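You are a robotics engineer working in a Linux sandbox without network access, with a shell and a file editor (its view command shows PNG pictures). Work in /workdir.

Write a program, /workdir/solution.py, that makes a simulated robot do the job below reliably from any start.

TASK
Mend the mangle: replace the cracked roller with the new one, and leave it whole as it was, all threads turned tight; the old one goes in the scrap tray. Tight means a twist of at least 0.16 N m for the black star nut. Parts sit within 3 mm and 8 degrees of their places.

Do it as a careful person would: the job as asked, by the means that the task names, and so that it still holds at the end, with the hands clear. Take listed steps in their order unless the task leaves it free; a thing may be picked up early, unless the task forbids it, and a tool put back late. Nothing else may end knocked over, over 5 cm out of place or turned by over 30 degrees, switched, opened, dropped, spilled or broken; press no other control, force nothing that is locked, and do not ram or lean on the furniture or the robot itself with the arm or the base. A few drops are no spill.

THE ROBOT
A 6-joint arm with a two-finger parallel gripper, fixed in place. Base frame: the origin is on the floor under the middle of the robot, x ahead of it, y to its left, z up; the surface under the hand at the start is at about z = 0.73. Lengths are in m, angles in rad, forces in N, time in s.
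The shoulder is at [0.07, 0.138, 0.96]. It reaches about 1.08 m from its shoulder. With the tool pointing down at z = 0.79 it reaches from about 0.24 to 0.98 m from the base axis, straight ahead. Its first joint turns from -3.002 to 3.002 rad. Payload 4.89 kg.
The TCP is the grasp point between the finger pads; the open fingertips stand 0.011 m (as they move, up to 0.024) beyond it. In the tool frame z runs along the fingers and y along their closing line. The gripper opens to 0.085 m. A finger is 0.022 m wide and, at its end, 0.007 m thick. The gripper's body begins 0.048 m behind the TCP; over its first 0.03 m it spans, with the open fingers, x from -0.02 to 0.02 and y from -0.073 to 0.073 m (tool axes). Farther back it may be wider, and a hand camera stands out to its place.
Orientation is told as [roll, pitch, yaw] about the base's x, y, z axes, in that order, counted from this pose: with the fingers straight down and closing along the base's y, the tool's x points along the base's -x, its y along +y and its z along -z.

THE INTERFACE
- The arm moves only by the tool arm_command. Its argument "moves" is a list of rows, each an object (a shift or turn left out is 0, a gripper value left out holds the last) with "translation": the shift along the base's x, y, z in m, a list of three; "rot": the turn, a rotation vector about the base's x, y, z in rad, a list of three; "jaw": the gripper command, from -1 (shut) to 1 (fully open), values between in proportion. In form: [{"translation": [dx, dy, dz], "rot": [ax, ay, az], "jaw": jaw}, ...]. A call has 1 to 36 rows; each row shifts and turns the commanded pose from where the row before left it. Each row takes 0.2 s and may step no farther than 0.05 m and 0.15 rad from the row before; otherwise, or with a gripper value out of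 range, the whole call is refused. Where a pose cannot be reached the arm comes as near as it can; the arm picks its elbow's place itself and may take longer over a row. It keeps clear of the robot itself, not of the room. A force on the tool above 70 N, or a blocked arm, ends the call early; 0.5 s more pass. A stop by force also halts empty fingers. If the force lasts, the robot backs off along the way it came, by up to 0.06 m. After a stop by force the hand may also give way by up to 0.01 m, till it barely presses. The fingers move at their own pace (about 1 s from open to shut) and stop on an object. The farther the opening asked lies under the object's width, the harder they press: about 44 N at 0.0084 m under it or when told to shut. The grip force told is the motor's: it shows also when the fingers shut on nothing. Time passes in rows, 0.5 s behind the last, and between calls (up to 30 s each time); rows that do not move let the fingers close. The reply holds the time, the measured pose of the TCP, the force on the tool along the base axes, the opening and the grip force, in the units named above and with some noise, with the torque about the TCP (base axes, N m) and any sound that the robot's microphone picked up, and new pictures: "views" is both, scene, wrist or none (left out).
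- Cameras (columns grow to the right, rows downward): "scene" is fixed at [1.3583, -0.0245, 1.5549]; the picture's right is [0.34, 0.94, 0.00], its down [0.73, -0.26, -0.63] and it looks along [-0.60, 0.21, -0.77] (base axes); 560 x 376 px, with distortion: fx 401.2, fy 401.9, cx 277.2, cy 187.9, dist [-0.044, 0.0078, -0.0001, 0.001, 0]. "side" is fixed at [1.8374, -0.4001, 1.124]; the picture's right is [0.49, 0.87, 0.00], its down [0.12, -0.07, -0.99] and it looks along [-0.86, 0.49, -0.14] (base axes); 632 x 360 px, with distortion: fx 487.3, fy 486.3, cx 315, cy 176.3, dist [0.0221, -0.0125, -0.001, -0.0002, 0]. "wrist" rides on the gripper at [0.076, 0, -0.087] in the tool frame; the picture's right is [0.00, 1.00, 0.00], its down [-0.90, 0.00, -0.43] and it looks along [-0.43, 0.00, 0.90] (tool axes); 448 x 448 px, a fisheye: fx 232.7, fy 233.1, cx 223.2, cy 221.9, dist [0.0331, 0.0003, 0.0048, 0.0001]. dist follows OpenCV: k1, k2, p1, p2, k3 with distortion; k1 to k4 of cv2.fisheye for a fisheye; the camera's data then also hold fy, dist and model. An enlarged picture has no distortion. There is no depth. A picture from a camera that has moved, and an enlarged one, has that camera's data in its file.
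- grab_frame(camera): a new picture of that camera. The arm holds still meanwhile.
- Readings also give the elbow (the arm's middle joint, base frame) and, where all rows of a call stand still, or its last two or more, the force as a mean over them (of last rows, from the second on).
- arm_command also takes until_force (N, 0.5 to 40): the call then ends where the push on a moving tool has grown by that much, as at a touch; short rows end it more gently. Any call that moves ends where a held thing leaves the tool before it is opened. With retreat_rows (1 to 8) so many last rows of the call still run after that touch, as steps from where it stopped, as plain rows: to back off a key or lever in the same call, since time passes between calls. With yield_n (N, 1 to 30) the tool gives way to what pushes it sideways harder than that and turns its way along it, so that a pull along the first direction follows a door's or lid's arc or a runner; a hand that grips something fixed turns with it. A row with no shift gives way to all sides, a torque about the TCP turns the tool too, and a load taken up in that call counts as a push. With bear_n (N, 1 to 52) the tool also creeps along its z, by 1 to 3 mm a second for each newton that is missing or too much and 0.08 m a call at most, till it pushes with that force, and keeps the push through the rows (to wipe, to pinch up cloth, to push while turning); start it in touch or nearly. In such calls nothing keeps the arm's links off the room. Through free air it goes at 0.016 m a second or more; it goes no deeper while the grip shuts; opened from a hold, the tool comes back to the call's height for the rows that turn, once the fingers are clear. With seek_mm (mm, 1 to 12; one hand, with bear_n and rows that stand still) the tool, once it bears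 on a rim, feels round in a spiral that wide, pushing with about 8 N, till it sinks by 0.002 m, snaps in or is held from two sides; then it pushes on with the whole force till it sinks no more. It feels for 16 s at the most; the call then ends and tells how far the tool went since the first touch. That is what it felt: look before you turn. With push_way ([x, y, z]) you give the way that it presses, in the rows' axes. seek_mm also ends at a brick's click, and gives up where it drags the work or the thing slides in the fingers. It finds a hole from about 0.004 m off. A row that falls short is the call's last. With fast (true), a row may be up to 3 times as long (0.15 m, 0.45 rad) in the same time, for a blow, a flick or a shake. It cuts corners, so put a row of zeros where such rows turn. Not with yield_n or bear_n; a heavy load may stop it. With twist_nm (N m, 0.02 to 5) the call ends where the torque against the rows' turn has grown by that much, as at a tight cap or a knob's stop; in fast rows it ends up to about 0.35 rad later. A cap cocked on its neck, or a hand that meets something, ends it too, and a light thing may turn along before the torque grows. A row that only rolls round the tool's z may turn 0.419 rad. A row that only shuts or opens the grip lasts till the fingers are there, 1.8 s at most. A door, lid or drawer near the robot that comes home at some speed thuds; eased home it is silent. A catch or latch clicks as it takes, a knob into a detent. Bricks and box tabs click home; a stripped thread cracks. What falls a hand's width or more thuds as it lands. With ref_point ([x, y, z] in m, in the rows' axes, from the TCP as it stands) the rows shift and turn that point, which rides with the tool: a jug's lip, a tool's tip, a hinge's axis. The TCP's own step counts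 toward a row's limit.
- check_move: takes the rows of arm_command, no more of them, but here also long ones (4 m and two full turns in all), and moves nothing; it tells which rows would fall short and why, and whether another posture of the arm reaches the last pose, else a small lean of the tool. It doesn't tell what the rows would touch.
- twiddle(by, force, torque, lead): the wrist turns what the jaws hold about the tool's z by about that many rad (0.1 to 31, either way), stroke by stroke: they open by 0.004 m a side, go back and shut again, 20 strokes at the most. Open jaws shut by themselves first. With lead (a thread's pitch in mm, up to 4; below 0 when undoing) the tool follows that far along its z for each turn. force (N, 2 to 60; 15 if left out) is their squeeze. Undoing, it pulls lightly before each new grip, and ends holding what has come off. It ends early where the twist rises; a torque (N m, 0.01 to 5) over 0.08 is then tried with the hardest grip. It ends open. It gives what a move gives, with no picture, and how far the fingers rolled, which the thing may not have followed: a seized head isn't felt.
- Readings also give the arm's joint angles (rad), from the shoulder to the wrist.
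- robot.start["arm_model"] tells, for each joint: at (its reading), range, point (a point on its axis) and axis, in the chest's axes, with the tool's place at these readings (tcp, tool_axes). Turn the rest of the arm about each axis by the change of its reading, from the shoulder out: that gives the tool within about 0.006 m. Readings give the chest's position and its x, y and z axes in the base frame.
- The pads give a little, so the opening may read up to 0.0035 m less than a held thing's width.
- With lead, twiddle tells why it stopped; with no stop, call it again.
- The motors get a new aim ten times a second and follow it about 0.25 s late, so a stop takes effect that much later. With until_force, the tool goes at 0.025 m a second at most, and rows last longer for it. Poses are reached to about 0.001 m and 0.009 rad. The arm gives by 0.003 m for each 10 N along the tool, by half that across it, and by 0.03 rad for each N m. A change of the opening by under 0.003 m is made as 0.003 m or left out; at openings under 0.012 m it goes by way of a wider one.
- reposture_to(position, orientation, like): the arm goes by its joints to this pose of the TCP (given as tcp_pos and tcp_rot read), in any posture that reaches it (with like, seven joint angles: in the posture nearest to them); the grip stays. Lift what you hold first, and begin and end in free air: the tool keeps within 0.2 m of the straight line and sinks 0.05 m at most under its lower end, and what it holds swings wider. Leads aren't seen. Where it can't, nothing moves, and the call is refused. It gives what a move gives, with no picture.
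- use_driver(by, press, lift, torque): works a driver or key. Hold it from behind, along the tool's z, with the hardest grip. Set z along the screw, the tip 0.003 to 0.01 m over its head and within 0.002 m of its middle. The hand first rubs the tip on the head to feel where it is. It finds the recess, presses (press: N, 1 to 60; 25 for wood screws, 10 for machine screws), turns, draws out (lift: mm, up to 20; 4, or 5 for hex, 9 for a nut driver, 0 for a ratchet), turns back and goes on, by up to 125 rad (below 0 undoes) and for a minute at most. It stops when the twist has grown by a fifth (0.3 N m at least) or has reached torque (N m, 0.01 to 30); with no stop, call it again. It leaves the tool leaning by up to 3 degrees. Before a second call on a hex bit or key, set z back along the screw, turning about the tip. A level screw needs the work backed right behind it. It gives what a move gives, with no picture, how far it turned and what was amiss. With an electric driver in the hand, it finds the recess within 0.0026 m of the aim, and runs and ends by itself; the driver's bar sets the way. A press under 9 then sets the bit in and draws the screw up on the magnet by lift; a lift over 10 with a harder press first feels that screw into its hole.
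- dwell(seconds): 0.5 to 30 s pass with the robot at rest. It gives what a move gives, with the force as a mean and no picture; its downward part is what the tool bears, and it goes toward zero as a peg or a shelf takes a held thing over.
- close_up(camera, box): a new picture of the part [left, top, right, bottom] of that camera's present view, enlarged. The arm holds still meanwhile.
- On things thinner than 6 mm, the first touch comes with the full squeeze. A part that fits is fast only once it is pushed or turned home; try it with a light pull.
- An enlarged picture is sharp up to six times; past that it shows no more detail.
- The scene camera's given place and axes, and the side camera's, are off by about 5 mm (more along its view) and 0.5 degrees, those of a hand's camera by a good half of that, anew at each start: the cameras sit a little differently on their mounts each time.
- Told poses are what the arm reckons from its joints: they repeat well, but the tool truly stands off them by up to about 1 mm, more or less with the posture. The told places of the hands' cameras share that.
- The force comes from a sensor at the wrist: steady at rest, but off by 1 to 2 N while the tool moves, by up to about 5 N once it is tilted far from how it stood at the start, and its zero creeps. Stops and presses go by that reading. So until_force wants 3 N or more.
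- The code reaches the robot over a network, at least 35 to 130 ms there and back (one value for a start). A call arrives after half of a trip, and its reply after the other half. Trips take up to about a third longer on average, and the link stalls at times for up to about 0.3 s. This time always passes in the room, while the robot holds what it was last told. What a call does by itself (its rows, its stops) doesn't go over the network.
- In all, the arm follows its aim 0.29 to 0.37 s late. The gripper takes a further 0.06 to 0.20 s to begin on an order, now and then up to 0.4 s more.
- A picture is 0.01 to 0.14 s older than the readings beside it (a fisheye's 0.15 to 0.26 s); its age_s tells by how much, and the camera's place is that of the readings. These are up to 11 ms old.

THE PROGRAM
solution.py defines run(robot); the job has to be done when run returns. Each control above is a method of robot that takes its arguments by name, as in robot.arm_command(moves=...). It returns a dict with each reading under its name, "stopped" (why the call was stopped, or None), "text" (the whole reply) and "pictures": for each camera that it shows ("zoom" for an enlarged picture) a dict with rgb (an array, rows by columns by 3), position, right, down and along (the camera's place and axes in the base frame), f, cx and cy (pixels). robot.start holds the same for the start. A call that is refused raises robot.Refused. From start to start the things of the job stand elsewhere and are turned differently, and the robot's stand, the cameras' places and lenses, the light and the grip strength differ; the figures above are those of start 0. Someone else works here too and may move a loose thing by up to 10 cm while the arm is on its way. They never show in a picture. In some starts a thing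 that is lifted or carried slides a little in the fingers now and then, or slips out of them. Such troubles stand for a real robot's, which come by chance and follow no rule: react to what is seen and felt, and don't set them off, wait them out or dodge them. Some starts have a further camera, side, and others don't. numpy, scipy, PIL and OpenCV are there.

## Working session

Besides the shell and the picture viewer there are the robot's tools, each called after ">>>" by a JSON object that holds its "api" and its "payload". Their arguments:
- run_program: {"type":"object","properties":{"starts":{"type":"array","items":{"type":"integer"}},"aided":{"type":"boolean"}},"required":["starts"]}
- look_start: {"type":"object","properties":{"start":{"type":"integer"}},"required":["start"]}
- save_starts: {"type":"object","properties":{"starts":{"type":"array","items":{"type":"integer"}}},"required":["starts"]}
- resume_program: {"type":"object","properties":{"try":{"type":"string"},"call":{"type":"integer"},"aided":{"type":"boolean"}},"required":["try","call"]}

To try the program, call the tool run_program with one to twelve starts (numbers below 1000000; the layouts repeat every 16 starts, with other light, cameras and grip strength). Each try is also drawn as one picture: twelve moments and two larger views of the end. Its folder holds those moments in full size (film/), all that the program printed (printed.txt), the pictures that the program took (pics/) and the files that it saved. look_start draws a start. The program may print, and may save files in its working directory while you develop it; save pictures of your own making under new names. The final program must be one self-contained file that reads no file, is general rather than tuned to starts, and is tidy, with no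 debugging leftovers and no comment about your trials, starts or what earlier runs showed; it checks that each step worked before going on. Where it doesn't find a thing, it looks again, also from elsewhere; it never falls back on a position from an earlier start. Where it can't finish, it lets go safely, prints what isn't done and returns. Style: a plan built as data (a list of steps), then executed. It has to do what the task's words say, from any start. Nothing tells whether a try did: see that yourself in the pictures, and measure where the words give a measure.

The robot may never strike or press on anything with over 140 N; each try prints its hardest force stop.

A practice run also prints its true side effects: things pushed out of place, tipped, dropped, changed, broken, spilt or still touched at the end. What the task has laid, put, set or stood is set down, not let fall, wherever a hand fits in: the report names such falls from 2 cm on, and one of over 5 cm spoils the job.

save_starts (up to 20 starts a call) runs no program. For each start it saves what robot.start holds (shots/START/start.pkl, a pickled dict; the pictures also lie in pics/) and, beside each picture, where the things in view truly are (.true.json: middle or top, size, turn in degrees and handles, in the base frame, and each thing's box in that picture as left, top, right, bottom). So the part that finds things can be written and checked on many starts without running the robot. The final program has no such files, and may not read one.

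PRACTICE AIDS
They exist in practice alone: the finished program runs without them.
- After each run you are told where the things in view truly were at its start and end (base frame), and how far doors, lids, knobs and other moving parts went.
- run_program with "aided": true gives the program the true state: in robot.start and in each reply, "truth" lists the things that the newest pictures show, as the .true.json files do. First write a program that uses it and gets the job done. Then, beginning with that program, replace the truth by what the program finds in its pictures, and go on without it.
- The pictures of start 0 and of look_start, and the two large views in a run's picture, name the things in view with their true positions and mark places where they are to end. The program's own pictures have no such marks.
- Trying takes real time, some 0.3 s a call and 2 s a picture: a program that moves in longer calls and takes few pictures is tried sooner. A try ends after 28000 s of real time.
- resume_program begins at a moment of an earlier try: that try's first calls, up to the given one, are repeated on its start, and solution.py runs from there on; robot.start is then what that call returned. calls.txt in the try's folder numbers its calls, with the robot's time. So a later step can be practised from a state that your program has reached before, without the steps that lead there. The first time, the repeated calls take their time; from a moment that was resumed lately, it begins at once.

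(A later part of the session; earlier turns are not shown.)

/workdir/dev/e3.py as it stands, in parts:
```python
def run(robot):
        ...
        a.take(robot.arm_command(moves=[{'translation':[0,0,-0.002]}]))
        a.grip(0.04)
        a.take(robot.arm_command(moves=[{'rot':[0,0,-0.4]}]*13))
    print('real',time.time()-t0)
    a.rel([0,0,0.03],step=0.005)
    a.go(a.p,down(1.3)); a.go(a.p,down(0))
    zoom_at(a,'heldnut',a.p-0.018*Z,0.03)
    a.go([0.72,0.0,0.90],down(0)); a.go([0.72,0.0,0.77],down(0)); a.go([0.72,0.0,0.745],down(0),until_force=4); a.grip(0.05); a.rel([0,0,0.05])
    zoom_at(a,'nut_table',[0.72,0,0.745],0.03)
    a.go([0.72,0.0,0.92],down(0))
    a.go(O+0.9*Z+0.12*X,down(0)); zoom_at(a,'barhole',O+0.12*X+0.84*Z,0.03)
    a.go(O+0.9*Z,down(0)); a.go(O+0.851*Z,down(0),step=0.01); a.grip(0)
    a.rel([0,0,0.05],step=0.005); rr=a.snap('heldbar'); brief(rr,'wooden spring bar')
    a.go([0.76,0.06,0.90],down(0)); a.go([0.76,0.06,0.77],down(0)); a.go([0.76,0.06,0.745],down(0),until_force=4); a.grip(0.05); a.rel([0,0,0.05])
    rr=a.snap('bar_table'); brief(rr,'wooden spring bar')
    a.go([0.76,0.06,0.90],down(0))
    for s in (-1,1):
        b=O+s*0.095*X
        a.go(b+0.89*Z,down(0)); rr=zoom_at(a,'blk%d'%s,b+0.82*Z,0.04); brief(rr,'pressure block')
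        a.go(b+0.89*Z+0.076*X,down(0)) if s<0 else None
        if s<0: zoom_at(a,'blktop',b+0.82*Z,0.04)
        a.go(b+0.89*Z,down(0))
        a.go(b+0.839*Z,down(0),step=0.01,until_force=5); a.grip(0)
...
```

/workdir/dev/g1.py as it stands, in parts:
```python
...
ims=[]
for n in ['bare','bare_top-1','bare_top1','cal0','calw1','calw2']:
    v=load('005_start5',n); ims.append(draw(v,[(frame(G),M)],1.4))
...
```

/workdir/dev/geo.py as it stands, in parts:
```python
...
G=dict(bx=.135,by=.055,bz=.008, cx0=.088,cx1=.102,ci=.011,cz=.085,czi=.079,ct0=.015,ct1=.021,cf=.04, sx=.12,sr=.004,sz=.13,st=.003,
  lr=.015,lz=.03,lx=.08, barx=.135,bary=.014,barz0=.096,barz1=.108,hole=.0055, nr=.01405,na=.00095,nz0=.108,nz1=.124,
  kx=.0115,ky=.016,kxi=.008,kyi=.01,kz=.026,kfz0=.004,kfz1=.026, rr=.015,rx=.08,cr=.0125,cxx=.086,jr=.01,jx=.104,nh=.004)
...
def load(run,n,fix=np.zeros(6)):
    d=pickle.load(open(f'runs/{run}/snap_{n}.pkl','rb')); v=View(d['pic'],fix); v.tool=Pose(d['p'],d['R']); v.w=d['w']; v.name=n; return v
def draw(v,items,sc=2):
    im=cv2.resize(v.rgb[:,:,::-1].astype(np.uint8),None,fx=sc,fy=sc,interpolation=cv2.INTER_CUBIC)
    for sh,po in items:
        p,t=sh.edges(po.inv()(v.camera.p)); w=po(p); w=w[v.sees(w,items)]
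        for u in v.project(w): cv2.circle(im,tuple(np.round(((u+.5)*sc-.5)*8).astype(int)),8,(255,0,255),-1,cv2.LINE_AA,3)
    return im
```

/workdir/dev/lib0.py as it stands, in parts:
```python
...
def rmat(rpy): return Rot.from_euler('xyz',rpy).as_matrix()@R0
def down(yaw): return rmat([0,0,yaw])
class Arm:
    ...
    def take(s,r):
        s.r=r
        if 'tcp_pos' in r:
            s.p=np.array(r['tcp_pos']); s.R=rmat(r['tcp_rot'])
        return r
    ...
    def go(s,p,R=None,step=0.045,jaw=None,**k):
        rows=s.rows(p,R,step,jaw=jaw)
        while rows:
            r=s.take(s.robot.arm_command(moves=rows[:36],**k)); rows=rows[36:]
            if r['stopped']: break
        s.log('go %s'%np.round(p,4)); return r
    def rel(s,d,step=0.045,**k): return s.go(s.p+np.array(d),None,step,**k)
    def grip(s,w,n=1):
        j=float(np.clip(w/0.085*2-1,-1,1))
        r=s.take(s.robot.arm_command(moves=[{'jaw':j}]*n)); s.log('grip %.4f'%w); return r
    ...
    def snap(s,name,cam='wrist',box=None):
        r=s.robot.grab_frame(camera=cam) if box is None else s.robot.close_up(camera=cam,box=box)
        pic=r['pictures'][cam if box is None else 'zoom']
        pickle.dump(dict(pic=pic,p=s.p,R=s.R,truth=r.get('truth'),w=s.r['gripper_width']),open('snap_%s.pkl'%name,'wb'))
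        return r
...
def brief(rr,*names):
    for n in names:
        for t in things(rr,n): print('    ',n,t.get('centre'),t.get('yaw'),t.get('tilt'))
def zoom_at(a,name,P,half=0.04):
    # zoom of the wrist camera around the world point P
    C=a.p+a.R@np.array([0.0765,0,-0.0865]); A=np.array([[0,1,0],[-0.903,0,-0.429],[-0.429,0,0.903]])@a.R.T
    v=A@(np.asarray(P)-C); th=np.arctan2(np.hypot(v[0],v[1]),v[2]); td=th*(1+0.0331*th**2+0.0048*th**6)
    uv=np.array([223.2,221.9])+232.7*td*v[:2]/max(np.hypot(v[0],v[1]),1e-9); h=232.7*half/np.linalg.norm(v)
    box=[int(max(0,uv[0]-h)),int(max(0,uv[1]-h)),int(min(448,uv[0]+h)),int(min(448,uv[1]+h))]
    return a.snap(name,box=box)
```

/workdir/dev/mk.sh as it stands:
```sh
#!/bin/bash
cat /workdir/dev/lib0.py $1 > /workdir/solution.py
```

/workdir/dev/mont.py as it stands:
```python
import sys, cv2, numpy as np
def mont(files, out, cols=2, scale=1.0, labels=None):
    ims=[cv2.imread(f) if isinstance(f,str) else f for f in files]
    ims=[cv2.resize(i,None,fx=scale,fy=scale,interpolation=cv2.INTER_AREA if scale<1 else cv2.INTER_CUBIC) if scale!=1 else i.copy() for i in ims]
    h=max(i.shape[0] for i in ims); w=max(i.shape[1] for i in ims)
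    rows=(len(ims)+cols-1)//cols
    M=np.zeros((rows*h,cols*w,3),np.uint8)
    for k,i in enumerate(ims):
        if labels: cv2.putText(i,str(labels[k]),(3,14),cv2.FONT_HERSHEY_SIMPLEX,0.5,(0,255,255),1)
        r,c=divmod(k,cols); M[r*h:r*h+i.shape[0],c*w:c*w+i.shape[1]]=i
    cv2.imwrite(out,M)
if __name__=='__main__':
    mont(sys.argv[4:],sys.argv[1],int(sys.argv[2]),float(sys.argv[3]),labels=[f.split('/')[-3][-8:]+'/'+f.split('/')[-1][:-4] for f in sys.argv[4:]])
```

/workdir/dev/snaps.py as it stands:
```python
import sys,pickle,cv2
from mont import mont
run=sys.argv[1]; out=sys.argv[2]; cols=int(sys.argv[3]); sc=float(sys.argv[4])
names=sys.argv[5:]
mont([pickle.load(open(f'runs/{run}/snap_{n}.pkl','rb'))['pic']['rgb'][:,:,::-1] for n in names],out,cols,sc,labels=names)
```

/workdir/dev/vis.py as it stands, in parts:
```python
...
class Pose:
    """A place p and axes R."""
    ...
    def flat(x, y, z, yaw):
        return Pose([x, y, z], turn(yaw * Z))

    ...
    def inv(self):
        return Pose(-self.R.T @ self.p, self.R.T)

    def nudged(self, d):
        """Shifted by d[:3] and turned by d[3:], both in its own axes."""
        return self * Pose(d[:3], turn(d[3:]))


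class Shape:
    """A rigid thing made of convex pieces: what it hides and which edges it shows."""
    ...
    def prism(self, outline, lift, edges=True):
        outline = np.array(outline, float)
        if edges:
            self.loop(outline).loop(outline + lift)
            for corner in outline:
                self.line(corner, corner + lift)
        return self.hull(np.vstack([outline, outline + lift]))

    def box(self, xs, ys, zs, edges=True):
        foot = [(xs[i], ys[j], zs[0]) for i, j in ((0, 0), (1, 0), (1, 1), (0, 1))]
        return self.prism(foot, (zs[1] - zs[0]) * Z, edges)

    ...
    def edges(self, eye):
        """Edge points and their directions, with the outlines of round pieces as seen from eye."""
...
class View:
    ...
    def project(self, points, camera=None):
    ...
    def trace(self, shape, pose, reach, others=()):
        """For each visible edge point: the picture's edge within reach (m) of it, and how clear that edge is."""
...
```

View /workdir/dev/m.png

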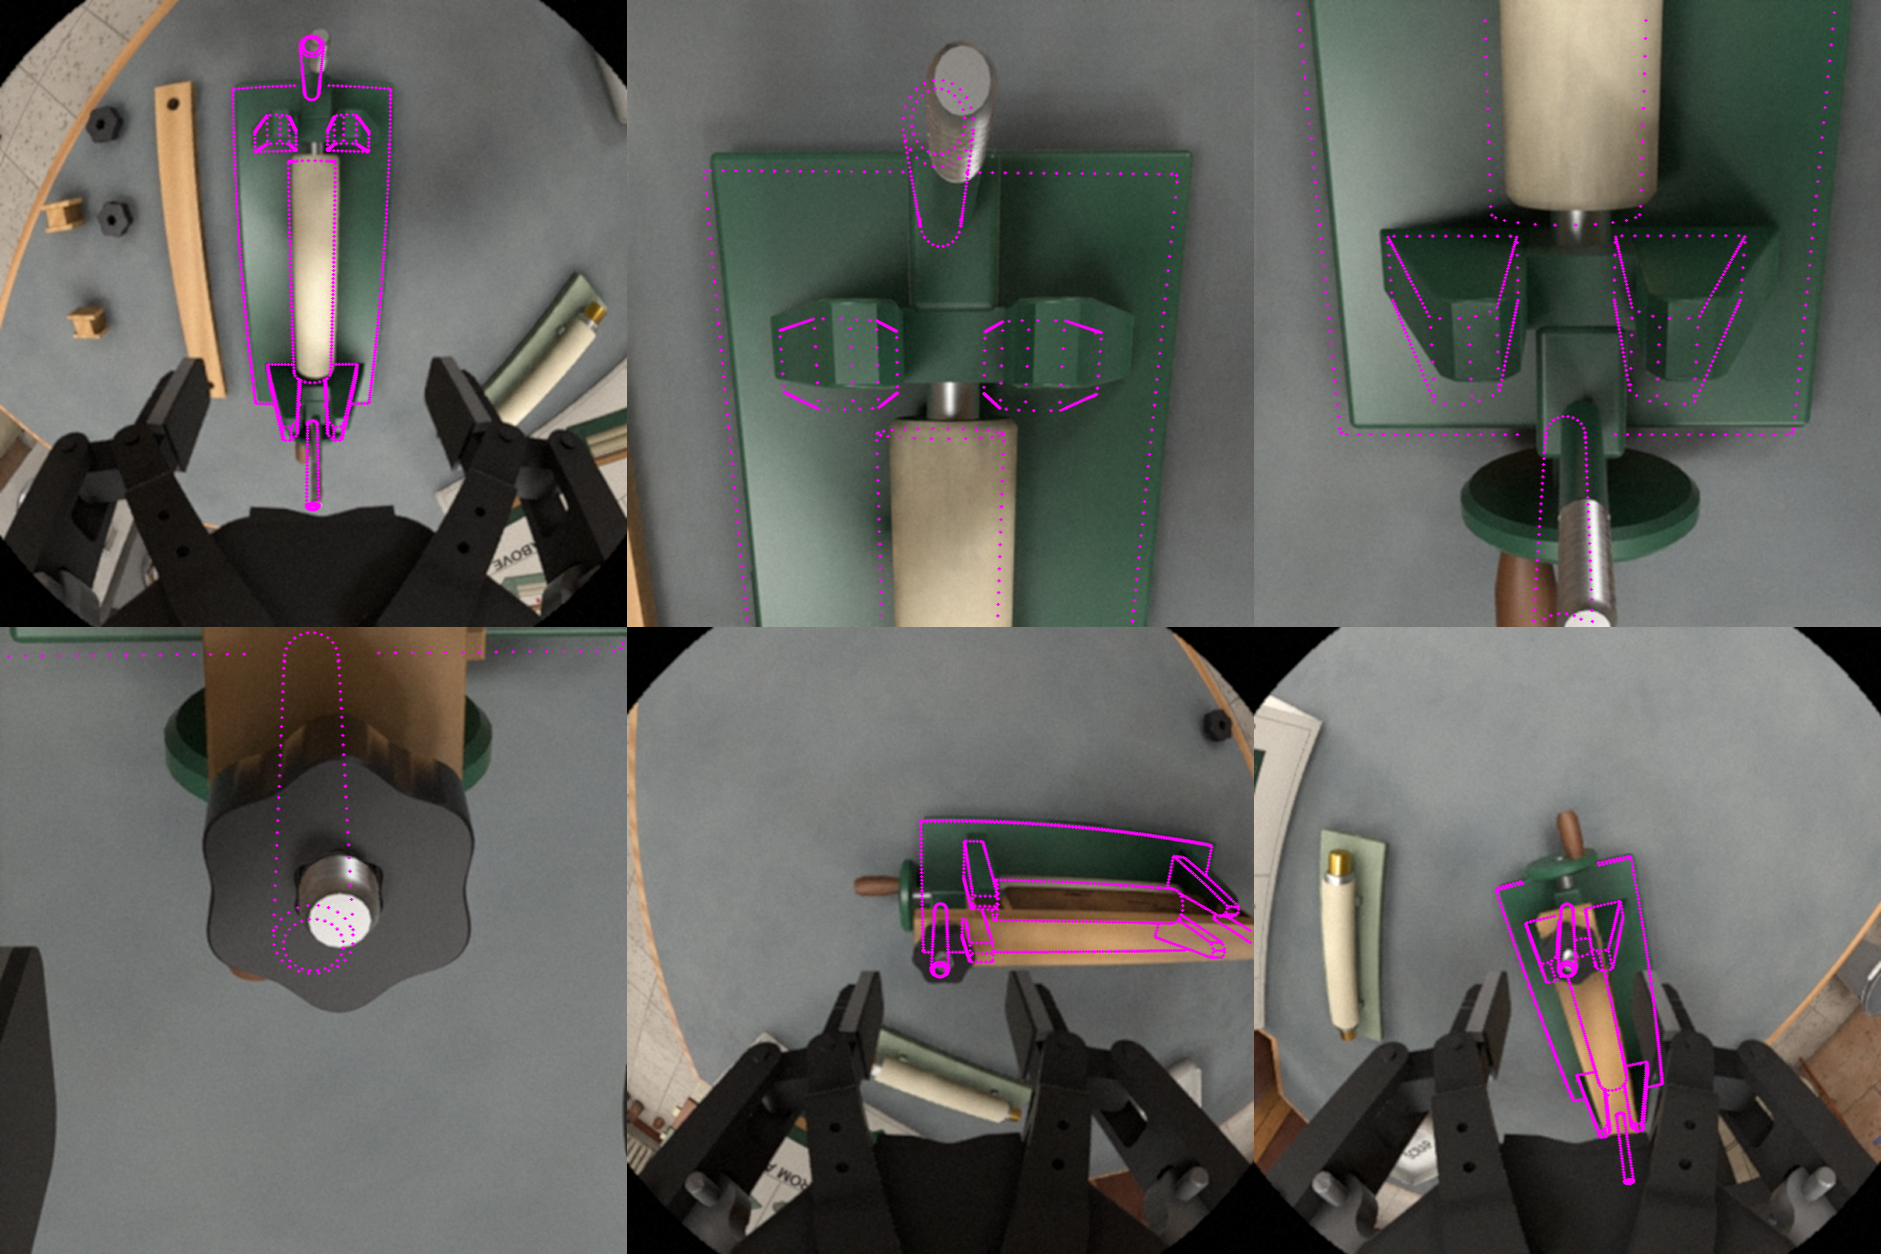

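```bash
cd /workdir && cat > dev/e4.py <<'EOF'
def run(robot):
    a=Arm(robot); a.log=lambda m='':None
    O=np.array([0.7647,0.1605,0]); Z=np.array([0,0,1.]); X=np.array([1.,0,0]); Y=np.array([0,1.,0])
    def still(): a.take(robot.arm_command(moves=[{}]*2))
    for k,(d,yaw) in enumerate([(0.095*X,1.57),(-0.095*X,1.57),(-0.095*X,2.9),(0.06*X,2.9),(0.06*X,0),(0.095*X,-1.57),(-0.095*X,-1.57),(-0.095*X,0)]):
        a.go(O+d+0.885*Z,down(yaw)); still(); a.snap('fw%d'%k)
        if k in (0,1,2,7): zoom_at(a,'fz%d'%k,O+np.sign(d[0])*0.1*X+0.8*Z,0.06)
    B=np.array([0.71,-0.05,0.743])
    a.go(B+0.14*Z,down(0)); a.go(B+0.07*Z,down(-1.57)); still(); zoom_at(a,'b0',B,0.03)
    a.go(B+0.07*Z+0.04*Y,rmat([0,0.6,-1.57])); still(); zoom_at(a,'b1',B,0.03)
    a.go(B+0.07*Z-0.04*X,rmat([0,-0.5,0])); still(); zoom_at(a,'b2',B,0.03)
    a.go(B+0.07*Z+0.04*Y,rmat([0,-0.5,-1.57])); still(); zoom_at(a,'b3',B,0.03)
    a.go(B+0.14*Z,down(0)); a.go([0.6,0.1,0.92],down(0)); still(); a.snap('parts')
    for cam in ('scene','side'):
        r=a.snap(cam,cam=cam); pic=r['pictures'][cam]
        for nm,P,h in (('blk',[0.74,-0.03,0.743],0.08),('man',O+0.79*Z,0.17)):
            v=np.array([pic['right'],pic['down'],pic['along']])@(np.array(P)-pic['position']); u=pic['f']*v[:2]/v[2]+[pic['cx'],pic['cy']]; s=pic['f']*h/v[2]
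            try: a.snap(cam+nm,cam=cam,box=[int(u[0]-s),int(u[1]-s*.66),int(u[0]+s),int(u[1]+s*.66)])
            except robot.Refused as e: print(e)
    a.go([0.51,0.52,0.92],down(-1)); still(); a.snap('tray0'); a.go([0.51,0.47,0.92],down(0.5)); still(); a.snap('tray1')
    a.go([0.75,0.35,0.92],down(-0.54)); a.go([0.882,0.385,0.82],down(-0.54)); still(); a.snap('new0'); a.go([0.882,0.385,0.82],down(1.03)); still(); a.snap('new1')
    a.go([0.882,0.385,0.82],down(-0.54)); a.go([0.8,0.3,0.89],down(0)); a.go([0.65,0.3,0.89],down(0))
    for w in (0.085,0.05,0.03):
        a.grip(w); still(); a.snap('jaw%d'%(w*1000))
EOF
dev/mk.sh dev/e4.py
```

```text
(no output)
```

>>> {"api": "resume_program", "payload": {"try": "005_start5", "call": 212, "aided": true}}

```text
start 5: the program ran to its end; ended at 585 s after 76 calls; force stops 0; side effects: none; picture: runs/006_start5/film.png
truly, at the start (base frame, m): mangle middle [0.787, 0.152, 0.795], turned 0.0 degrees; new roller middle [0.882, 0.385, 0.757], turned -31.0 degrees; pressure block middle [0.669, 0.151, 0.813], turned 0.0 degrees; pressure block middle [0.859, 0.152, 0.812], turned 0.0 degrees; wooden spring bar middle [0.764, 0.152, 0.832], turned 0.0 degrees; black star nut middle [0.644, 0.151, 0.846], turned 0.0 degrees; black star nut middle [0.884, 0.152, 0.846], turned 0.0 degrees; cracked roller middle [0.764, 0.151, 0.79], turned 0.0 degrees; scrap tray top [0.51, 0.52, 0.734], turned -57.0 degrees
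truly, at the end (base frame, m): mangle middle [0.787, 0.161, 0.795], turned 0.0 degrees; new roller middle [0.882, 0.385, 0.757], turned -31.0 degrees; pressure block middle [0.71, -0.05, 0.743], turned 0.0 degrees; pressure block middle [0.811, -0.05, 0.743], turned 0.0 degrees; wooden spring bar middle [0.759, 0.06, 0.736], turned 0.0 degrees; black star nut middle [0.645, 0.0, 0.738], turned -149.0 degrees; black star nut middle [0.771, -0.024, 0.738], turned 77.0 degrees; cracked roller middle [0.51, 0.52, 0.749], turned -57.0 degrees; scrap tray top [0.511, 0.52, 0.734], turned -57.0 degrees; roller cradle middle [0.882, 0.385, 0.739], turned -31.0 degrees; scrap tray middle [0.511, 0.52, 0.745], turned -57.0 degrees; order board middle [0.474, 0.488, 0.541], turned -45.0 degrees; mangle leaflet middle [1.021, 0.547, 0.863], turned -48.0 degrees
truly, parts that move: airer winch crank turns from 0 (shut) to 1440 (open) degrees: 0 at the start, 0 to 0 on the way, 0 at the end
427 is not a number from 0 to 360
```

```bash
cd /workdir; tail -2 runs/005_start5/calls.txt; ls runs
```

```text
211 499.2 s arm_command
212 499.2 s close_up
002_start0
003_start5
004_start5
005_start5
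006_start5
```

```bash
cd /workdir
python3 - <<'EOF'
import pickle
for n in ['fw7','b0','b1','b2','b3','parts']:
    d=pickle.load(open(f'runs/006_start5/snap_{n}.pkl','rb')); print(n,[t['centre'] for t in d['truth'] if 'nut' in t['name']])
EOF
ls runs/006_start5 | tr '\n' ' '; python3 dev/snaps.py 006_start5 dev/m.png 4 1 b1 b2 b3 fz0 fz2 new0 new1 tray0
```

```text
fw7 [[0.645, 0.0, 0.738], [0.721, 0.0, 0.738]]
b0 [[0.645, 0.0, 0.738], [0.721, 0.0, 0.738]]
b1 [[0.645, 0.0, 0.738], [0.721, 0.0, 0.738]]
b2 [[0.645, 0.0, 0.738], [0.721, 0.0, 0.738]]
b3 [[0.645, 0.0, 0.738], [0.771, -0.024, 0.738]]
parts [[0.645, 0.0, 0.738], [0.771, -0.024, 0.738]]
calls.txt film film.png pics printed.txt snap_b0.pkl snap_b1.pkl snap_b2.pkl snap_b3.pkl snap_fw0.pkl snap_fw1.pkl snap_fw2.pkl snap_fw3.pkl snap_fw4.pkl snap_fw5.pkl snap_fw6.pkl snap_fw7.pkl snap_fz0.pkl snap_fz1.pkl snap_fz2.pkl snap_fz7.pkl snap_jaw30.pkl snap_jaw50.pkl snap_jaw85.pkl snap_new0.pkl snap_new1.pkl snap_parts.pkl snap_scene.pkl snap_sceneblk.pkl snap_sceneman.pkl snap_side.pkl snap_sideman.pkl snap_tray0.pkl snap_tray1.pkl solution.py 
```

View /workdir/dev/m.png

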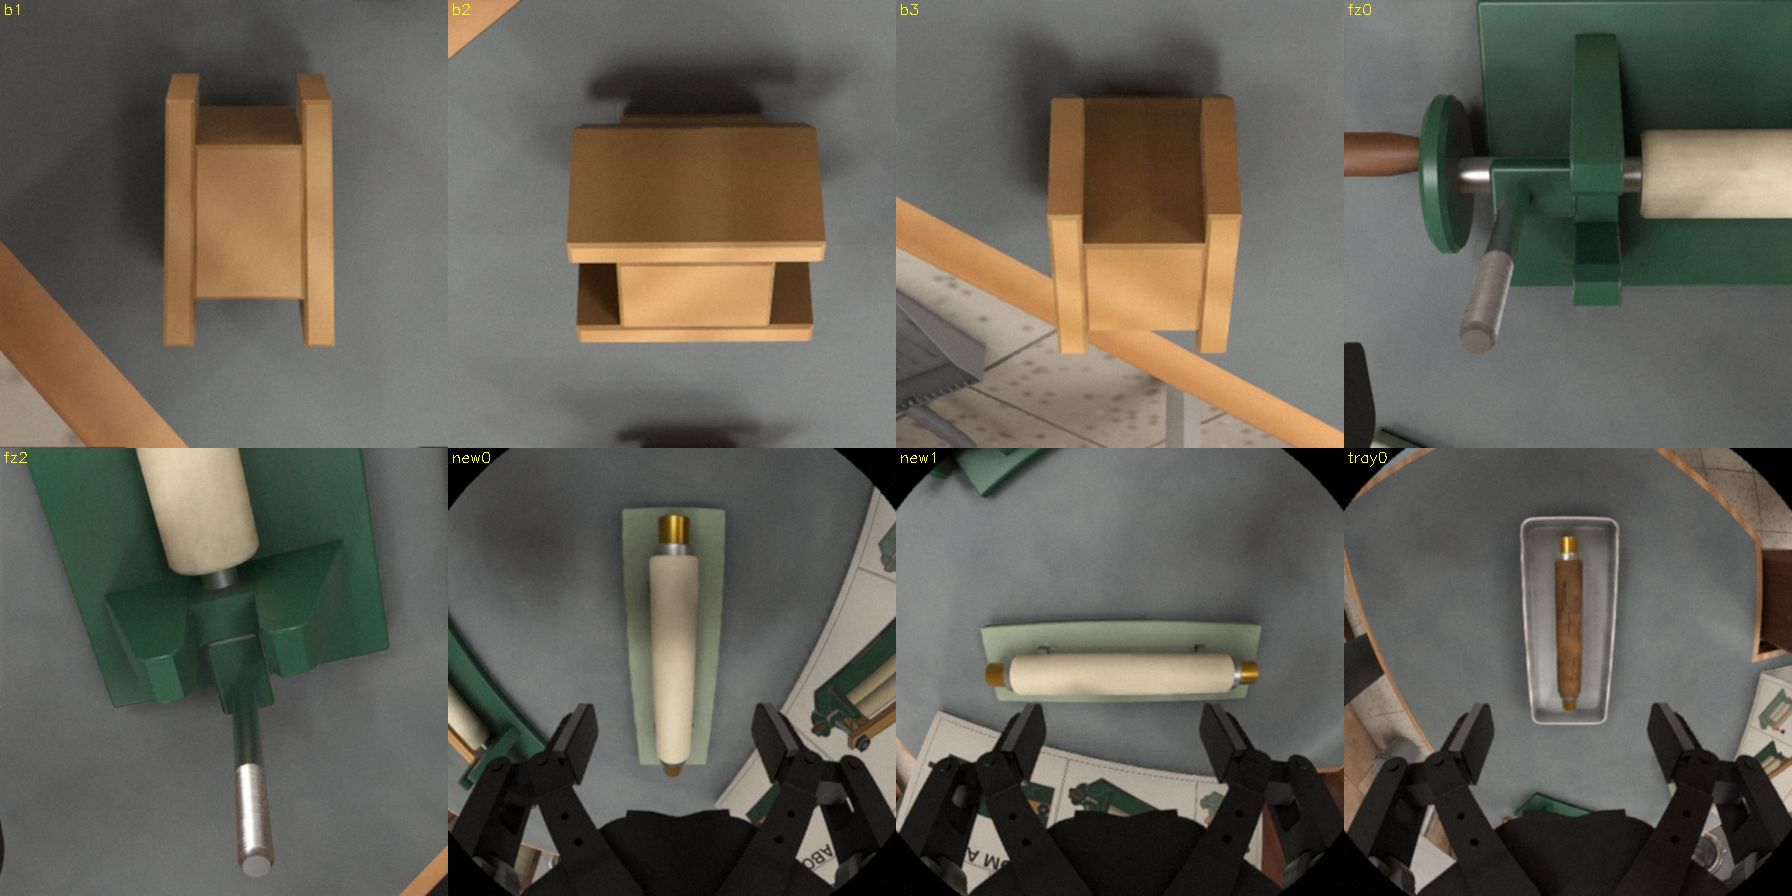

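```bash
cd /workdir && cat >> dev/vis.py <<'EOF'


def fingertip(width):
    """How far the fingertips stand beyond the TCP at this opening."""
    return np.interp(width, [0.0, 0.03, 0.05, 0.07, 0.085], [0.024, 0.0232, 0.021, 0.0163, 0.011])


def gripper_shape(width):
    tip, half = fingertip(width), width / 2
    shape = Shape().box((-0.03, 0.03), (-0.045, 0.045), (-0.16, -0.054), False)
    for side in (-1, 1):
        shape.box((-0.0125, 0.0125), sorted((side * (half - 0.0003), side * (half + 0.010))), (tip - 0.04, tip + 0.0015), False)
        link = [(half + 0.002, tip - 0.034), (half + 0.034, tip - 0.034), (0.075, -0.07), (0.06, -0.1), (0.004, -0.1), (0.004, -0.07)]
        shape.prism([(-0.021, side * y, z) for y, z in link], 0.042 * X, False)
    return shape
EOF
cat > dev/g2.py <<'EOF'
exec(open('dev/geo.py').read())
import json
G.update(cz=.083,ct0=.015,ct1=.023,czi=.073)
R5,R6='005_start5','006_start5'
def L(r,n):
    v=load(r,n); v.blockers=[(gripper_shape(v.w+.002),v.tool)]; return v
obs=[(L(R5,n),['frame']) for n in ['bare','bare_top-1','bare_top1']]+[(L(R6,n),['frame']) for n in ['fw%d'%i for i in range(8)]+['fz0','fz1','fz2','fz7']]
obs+=[(L(R6,n),['block']) for n in ['b0','b1','b2','b3']]+[(L(R5,'blk_table-1'),['block'])]
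obs+=[(L(R6,n),['roller']) for n in ['new0','new1']]
obs+=[(L(R6,n),['bar']) for n in ['parts','fw6','fw5']]+[(L(R5,'bar_table'),['bar'])]
obs+=[(L(R5,'nut_table'),['nut'])]
mk=dict(frame=frame,block=block,roller=roller,bar=bar,nut=nut)
P=dict(frame=[.7647,.1605,.73,0],block=[.7102,-.0497,.743,0],roller=[.882,.385,.757,np.radians(-31)],bar=[.7593,.0602,.736,0],nut=[.7207,.0004,.738,np.radians(75)])
free=dict(frame='bx by bz cx0 cx1 ci cz czi ct0 ct1 cf sz st sr lr lz lx'.split(),block='kx ky kxi kyi kz kfz0 kfz1'.split(),roller='rr rx cr cxx jr jx'.split(),bar=['barx','bary','hole'],nut=['nr','na','nh'])
fix=np.zeros(6)
for it,reach in enumerate([.005,.004,.003,.002,.002,.0015,.0015,.001,.001,.001,.0007,.0007]):
    names=[('fix',i) for i in range(6)]+[(k,i) for k in P for i in (0,1,3)]+[('roller',2)]+([('G',k) for m in free for k in free[m]] if it>2 else [])
    rows=[];rhs=[];W=[]
    shapes={m:mk[m](G) for m in mk}; pert={}
    for m in free:
        for k in free[m]:
            g=dict(G); g[k]+=1e-7; pert[k]=mk[m](g)
    for v,ms in obs:
        if it<3 and ms!=['frame']: continue
        v.camera=v.told.nudged(fix)
        for m in ms:
            po=Pose.flat(*P[m]); t=v.trace(shapes[m],po,reach)
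            f=lambda pts,po,cam:((v.project(po(pts),cam)-t['found'])*t['across']).sum(1)
            r=f(t['points'],po,v.camera); J=np.zeros((len(r),len(names)))
            for j,(a,i) in enumerate(names):
                if a=='fix': J[:,j]=(f(t['points'],po,v.told.nudged(fix+1e-6*np.eye(6)[i]))-r)/1e-6
                elif a==m: q=list(P[m]); q[i]+=1e-6; J[:,j]=(f(t['points'],Pose.flat(*q),v.camera)-r)/1e-6
                elif a=='G' and i in free[m]:
                    pts=pert[i].edges(po.inv()(v.camera.p))[0]
                    if len(pts)==len(shapes[m].edges(po.inv()(v.camera.p))[0]): J[:,j]=(f(pts[t['index']],po,v.camera)-r)/1e-7
            w=t['weight']/(1+(r/(0.5*t['span']))**2)/t['span']**2*t['span'].min()
            rows.append(J);rhs.append(r);W.append(w)
    J=np.vstack(rows);r=np.concatenate(rhs);w=np.concatenate(W)
    d=-np.linalg.solve((J.T*w)@J+np.eye(len(names))*1e4,(J.T*w)@r)
    for j,(a,i) in enumerate(names):
        if a=='fix': fix[i]+=d[j]
        elif a=='G': G[i]+=d[j]
        else: P[a][i]+=d[j]
    print(it,np.sqrt((w*r*r).sum()/w.sum()).round(2),fix*1000)
print({k:round(v*1000,2) for k,v in G.items()}); print({k:np.round(v,4) for k,v in P.items()})
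pickle.dump((G,P,fix),open('dev/geofit.pkl','wb'))
ims=[]
for v,ms in obs:
    if v.name in ('fz0','fz2','bare_top-1','b2','new1','nut_table'): v.camera=v.told.nudged(fix); ims.append(draw(v,[(mk[m](G),Pose.flat(*P[m])) for m in ms],1.3))
mont(ims,'dev/m.png',3)
EOF
time python3 dev/g2.py
```

```text
0 2.73 [-0.1297  0.6558  0.1774 -2.8071 -4.4237 -1.1054]
1 1.81 [-0.8324  1.8403  0.7963 -0.2205 -4.01    0.0253]
2 1.27 [-1.4166  2.5589  1.3032  1.7135 -2.7622  0.9055]
3 1.21 [-1.7475  1.841   1.3458 -2.3689 -1.5851  1.0001]
4 0.88 [-1.957   1.3229  1.2359 -6.0514 -0.8067  1.2695]
5 0.7 [-2.079   1.045   1.2686 -7.9973 -0.2735  1.6697]
6 0.67 [-2.1358  0.9344  1.3359 -8.8564 -0.0458  1.8798]
7 0.62 [-2.1474  0.9121  1.3827 -9.0948  0.0228  2.0088]
8 0.62 [-2.1571  0.8996  1.4255 -9.233   0.0704  2.1206]
9 0.62 [-2.1746  0.883   1.4591 -9.3685  0.1589  2.2096]
10 0.59 [-2.2112  0.878   1.4959 -9.482   0.3779  2.3962]
11 0.58 [-2.237   0.8717  1.5243 -9.5723  0.5354  2.5533]
{'bx': np.float64(134.11), 'by': np.float64(54.08), 'bz': np.float64(12.27), 'cx0': np.float64(88.22), 'cx1': np.float64(102.05), 'ci': np.float64(10.66), 'cz': np.float64(80.04), 'czi': np.float64(74.75), 'ct0': np.float64(13.42), 'ct1': np.float64(23.54), 'cf': np.float64(42.78), 'sx': 120.0, 'sr': np.float64(3.89), 'sz': np.float64(129.54), 'st': np.float64(2.98), 'lr': np.float64(15.22), 'lz': np.float64(29.34), 'lx': np.float64(80.01), 'barx': np.float64(135.21), 'bary': np.float64(14.08), 'barz0': 96.0, 'barz1': 108.0, 'hole': np.float64(4.15), 'nr': np.float64(13.86), 'na': np.float64(1.13), 'nz0': 108.0, 'nz1': 124.0, 'kx': np.float64(11.67), 'ky': np.float64(16.07), 'kxi': np.float64(7.66), 'kyi': np.float64(10.06), 'kz': np.float64(25.53), 'kfz0': np.float64(6.82), 'kfz1': np.float64(25.45),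 'rr': np.float64(14.67), 'rx': np.float64(79.84), 'cr': np.float64(12.28), 'cxx': np.float64(86.8), 'jr': np.float64(9.08), 'jx': np.float64(103.57), 'nh': np.float64(4.54)}
{'frame': array([0.7646, 0.1611, 0.73  , 0.0009]), 'block': array([ 0.7109, -0.0494,  0.743 ,  0.01  ]), 'roller': array([ 0.8818,  0.3857,  0.757 , -0.5397]), 'bar': array([0.7594, 0.0605, 0.736 , 0.0056]), 'nut': array([0.7211, 0.0012, 0.738 , 1.3183])}
real	0m7.307s
user	0m8.323s
sys	0m0.308s
```

View /workdir/dev/m.png

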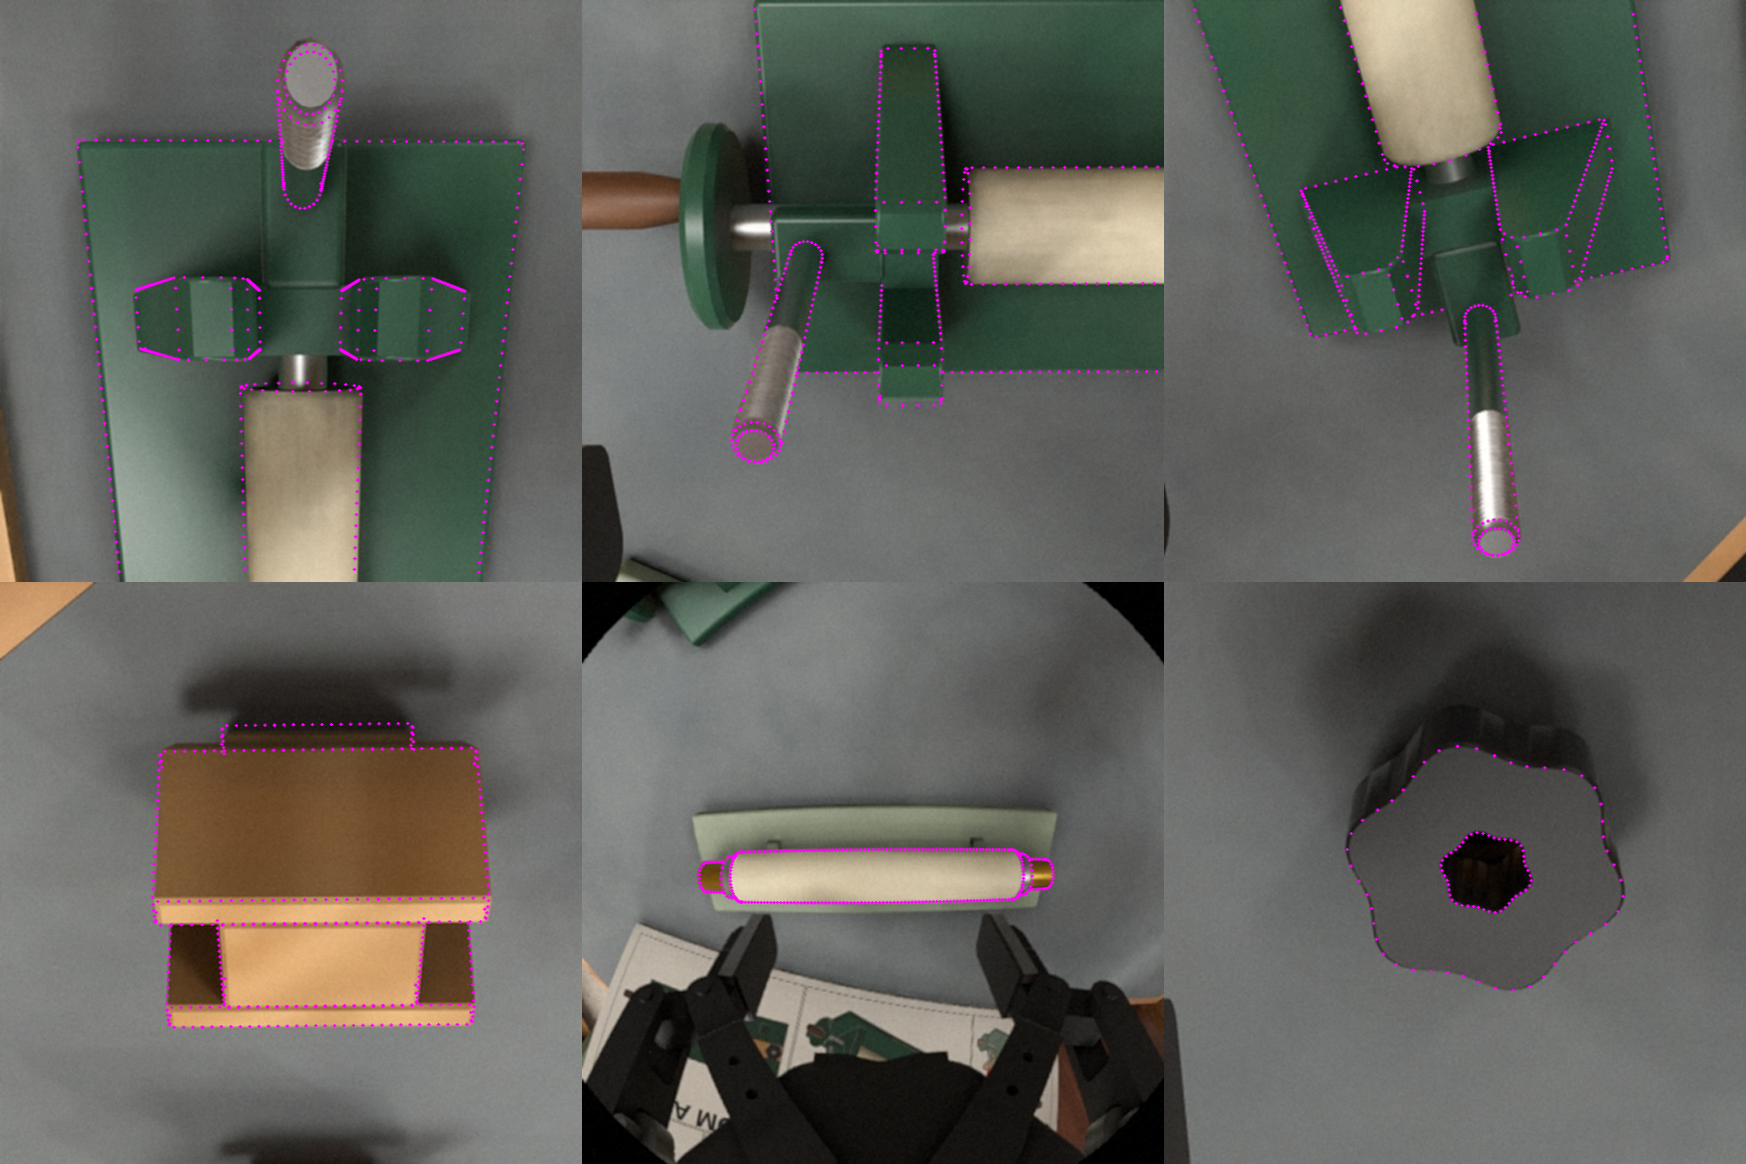

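```bash
cd /workdir
cat > dev/e5.py <<'EOF'
def run(robot):
    a=Arm(robot)
    def log(m=''):
        r=a.r; print(m,np.round((np.array(r['tcp_pos'])-ref[0])*1000,1),r['tcp_rot'],'F',r['wrist_force'],'M',r['moment'],'w',r['gripper_width'],(r['stopped'] or '')[:60], r.get('sound',''))
    a.log=lambda m='':None
    O=np.array([0.7646,0.1611,0]); Z=np.array([0,0,1.]); X=np.array([1.,0,0]); Y=np.array([0,1.,0]); ref=[O]
    def cmd(rows,**k): return a.take(robot.arm_command(moves=rows,**k))
    def fine(p,R,n=3):
        a.go(p,R)
        for i in range(n):
            log('  fine')
            if np.linalg.norm(a.p-p)<0.0004 and np.linalg.norm(Rot.from_matrix(R@a.R.T).as_rotvec())<0.004: break
            a.go(p,R)
    def lower(z0,z1,step=0.003):
        for k in range(int((z0-z1)/step/3+.99)):
            cmd([{'translation':[0,0,-step]}]*3,until_force=6); log('  low')
            if a.r['stopped']: break
    def pick(p,yaw):
        a.grip(0.05); a.go([p[0],p[1],0.9],down(yaw)); a.go(np.array(p)+0.03*Z,down(yaw)); a.go(p,down(yaw),step=0.015); a.grip(0); ref[0]=np.array(p); log('pick'); a.go([p[0],p[1],0.9])
    def release(n):
        a.grip(0.045); a.rel([0,0,0.06]); brief(a.snap(n),n)
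    pick([0.8818,0.3857,0.770],-0.54); ref[0]=O
    a.go(O+0.9*Z,down(0)); fine(O+0.83*Z,down(0)); lower(0.83,0.795); release('new roller')
    for p,s in (([0.7109,-0.0494,0.769],-1),([0.8112,-0.0494,0.769],1)):
        pick(p,0.0); ref[0]=T=O+s*0.095*X+(0.0012*(X+Y) if s>0 else 0)
        a.go(T+0.9*Z,down(0)); fine(T+0.856*Z,down(0)); lower(0.856,0.83); release('pressure block')
    pick([0.7594,0.0605,0.756],0.0056); ref[0]=O
    a.go(O+0.9*Z,down(0)); fine(O+0.889*Z,down(0)); lower(0.889,0.845); release('wooden spring bar')
    for p,s in (([0.645,0.0003,0.758],-1),([0.771,-0.0235,0.758],1)):
        pick(p,0.0); ref[0]=T=O+s*0.12*X
        a.go(T+0.9*Z,down(0)); a.go(T+0.9*Z,down(1.4)); a.go(T+0.9*Z,down(2.8)); fine(T+0.892*Z,down(2.8)); lower(0.892,0.862,0.002); brief(a.snap('n'),'black star nut')
        if s>0:
            a.grip(0.04); brief(a.snap('n'),'black star nut'); a.grip(0)
        for k in range(9):
            cmd([{'rot':[0,0,-0.4],'translation':[0,0,-0.00125*0.4/6.283]}]*14,twist_nm=0.1); log('stroke')
            if k<2 or a.r['stopped']: brief(a.snap('n'),'black star nut')
            if a.r['stopped']: break
            a.grip(0.04); cmd([{'rot':[0,0,0.4]}]*14+[{'jaw':-1}])
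        a.grip(0.04); a.go(a.p,down(0.3)); a.go(a.p,down(1.4)); a.grip(0)
        for k in range(25 if s>0 else 12):
            cmd([{'rot':[0,0,-0.05]}]); log('  tight')
            if s<0 and a.r['moment'][2]>0.3: break
        cmd([{'rot':[0,0,0.02]}]); log('back')
        release('black star nut'); a.go(a.p,down(0))
    print(a.r['text'])
    a.go(O+0.9*Z,down(0)); a.go(O+0.837*Z,down(0),step=0.02); a.grip(0); ref[0]=O
    for k in range(6): cmd([{'translation':[0,0,0.003]}]); log('lift')
    brief(a.snap('m'),'mangle')
    a.go(a.p-0.05*X,down(0.4),step=0.01); log('moved'); brief(a.snap('m'),'mangle')
    for k in range(6): cmd([{'translation':[0,0,-0.003]}]); log('set')
    release('mangle')
EOF
dev/mk.sh dev/e5.py; tail -1 runs/006_start5/calls.txt
```

```text
287 585.3 s grab_frame
```

>>> {"api": "resume_program", "payload": {"try": "006_start5", "call": 287, "aided": true}}

```text
start 5: the program ran to its end; ended at 937 s after 219 calls; force stops 0; side effects: none; picture: runs/007_start5/film.png
truly, at the start (base frame, m): mangle middle [0.787, 0.152, 0.795], turned 0.0 degrees; new roller middle [0.882, 0.385, 0.757], turned -31.0 degrees; pressure block middle [0.669, 0.151, 0.813], turned 0.0 degrees; pressure block middle [0.859, 0.152, 0.812], turned 0.0 degrees; wooden spring bar middle [0.764, 0.152, 0.832], turned 0.0 degrees; black star nut middle [0.644, 0.151, 0.846], turned 0.0 degrees; black star nut middle [0.884, 0.152, 0.846], turned 0.0 degrees; cracked roller middle [0.764, 0.151, 0.79], turned 0.0 degrees; scrap tray top [0.51, 0.52, 0.734], turned -57.0 degrees
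truly, at the end (base frame, m): mangle middle [0.736, 0.169, 0.795], turned 23.0 degrees; new roller middle [0.715, 0.16, 0.79], turned 23.0 degrees; pressure block middle [0.627, 0.124, 0.812], turned 23.0 degrees; pressure block middle [0.802, 0.197, 0.812], turned 23.0 degrees; wooden spring bar middle [0.715, 0.161, 0.831], turned 23.0 degrees; black star nut middle [0.604, 0.114, 0.845], turned 75.0 degrees; black star nut middle [0.826, 0.206, 0.845], turned 161.0 degrees; cracked roller middle [0.51, 0.52, 0.749], turned -57.0 degrees; scrap tray top [0.511, 0.52, 0.734], turned -57.0 degrees; roller cradle middle [0.882, 0.385, 0.739], turned -31.0 degrees; scrap tray middle [0.511, 0.52, 0.745], turned -57.0 degrees
truly, parts that move: airer winch crank turns from 0 (shut) to 1440 (open) degrees: 0 at the start, 0 to 0 on the way, 0 at the end
.0, -0.4, -1.7] M [0.05, 0.15, 0.26] w 0.03  
  tight [  0.6  -0.3 863.4] [0.0, -0.002, 0.307] F [0.2, -0.2, -1.0] M [0.0, 0.01, 0.2] w 0.03  
  tight [  0.6  -0.3 863.3] [0.0, -0.002, 0.262] F [0.2, -0.2, -1.1] M [-0.03, 0.06, 0.32] w 0.0296  
  tight [  0.6  -0.3 863.3] [0.0, -0.002, 0.206] F [1.0, 0.0, -1.0] M [-0.02, 0.16, 0.29] w 0.0296  
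  tight [  0.6  -0.1 863. ] [0.0, -0.002, 0.155] F [0.9, -0.6, -1.5] M [0.06, 0.07, 0.21] w 0.0296  
back [  0.6  -0.1 863. ] [0.0, -0.002, 0.162] F [-0.7, 0.2, -1.1] M [0.14, 0.02, -0.14] w 0.0296  
     black star nut [0.645, 0.161, 0.845] 52.0 0
     black star nut [0.885, 0.161, 0.845] 138.0 0
t: 915.1
tcp_pos: [0.8849, 0.1613, 0.9236]
tcp_rot: [0.0, -0.002, -0.003]
wrist_force: [1.1, 0.0, -1.1]
moment: [0.01, 0.14, -0.03]
gripper_width: 0.0452
grasp_force: 0.0
joint angles: [0.033, 0.929, 0.0, 0.768, 1.698, 1.571, 0.037]
elbow: [0.4001, 0.0178, 1.2149]
joints allow a turn about the tool's z of: [2.967, -2.967]
chest position: [-0.0001, 0.0001, 0.9602]
chest axes: [[1.0, 0.0, 0.0], [0.0, 1.0, 0.0], [0.0, 0.0, 1.0]]
lift [  1.2   0.4 837.5] [0.001, 0.014, 0.005] F [2.4, 0.6, -8.3] M [-0.03, 0.43, -0.06] w 0.0276  
lift [  1.3   0.4 837.6] [0.001, 0.014, 0.004] F [0.6, -0.1, -16.3] M [-0.02, 0.01, -0.09] w 0.0276  
lift [  1.3   0.4 837.6] [0.001, 0.016, 0.004] F [0.8, -0.4, -26.8] M [-0.03, -0.24, -0.09] w 0.0276  
lift [  1.3   0.9 839.2] [0.002, 0.021, 0.007] F [0.9, 0.1, -32.1] M [0.01, 0.18, -0.03] w 0.0276  
lift [  1.4   0.3 842. ] [0.0, 0.014, 0.007] F [0.6, 0.1, -33.0] M [0.01, 0.33, -0.03] w 0.0276  
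lift [  1.3   0.1 855.5] [0.0, 0.012, 0.007] F [0.4, 0.3, -28.1] M [-0.01, 0.19, -0.05] w 0.0276  
     mangle [0.788, 0.16, 0.814] 0.0 0
moved [-48.6   0.2 854.9] [0.0, 0.0, 0.387] F [0.6, 0.1, -32.4] M [-0.04, 0.14, -0.03] w 0.0276  
     mangle [0.736, 0.169, 0.812] 22.0 0
set [-48.    0.6 851.2] [0.002, -0.002, 0.396] F [0.4, -0.1, -32.0] M [-0.01, 0.18, -0.01] w 0.0276  
set [-48.5   0.1 849.1] [0.002, -0.002, 0.396] F [0.8, -0.3, -32.4] M [0.02, 0.22, -0.01] w 0.0276  
set [-49.3  -0.4 846.6] [0.002, -0.002, 0.396] F [0.9, 0.3, -32.5] M [-0.07, 0.25, -0.02] w 0.0276  
set [-49.   -0.2 844.6] [0.002, -0.002, 0.396] F [0.5, 0.3, -32.3] M [-0.07, 0.2, -0.03] w 0.0276  
set [-47.9   0.1 840.6] [0.002, -0.003, 0.396] F [1.0, -0.2, -31.9] M [-0.01, 0.21, -0.03] w 0.0276  
set [-49.1  -0.1 838.5] [0.0, -0.005, 0.396] F [-0.8, 0.5, -29.1] M [-0.02, 0.04, 0.0] w 0.0276  
     mangle [0.736, 0.169, 0.795] 23.0 0
```

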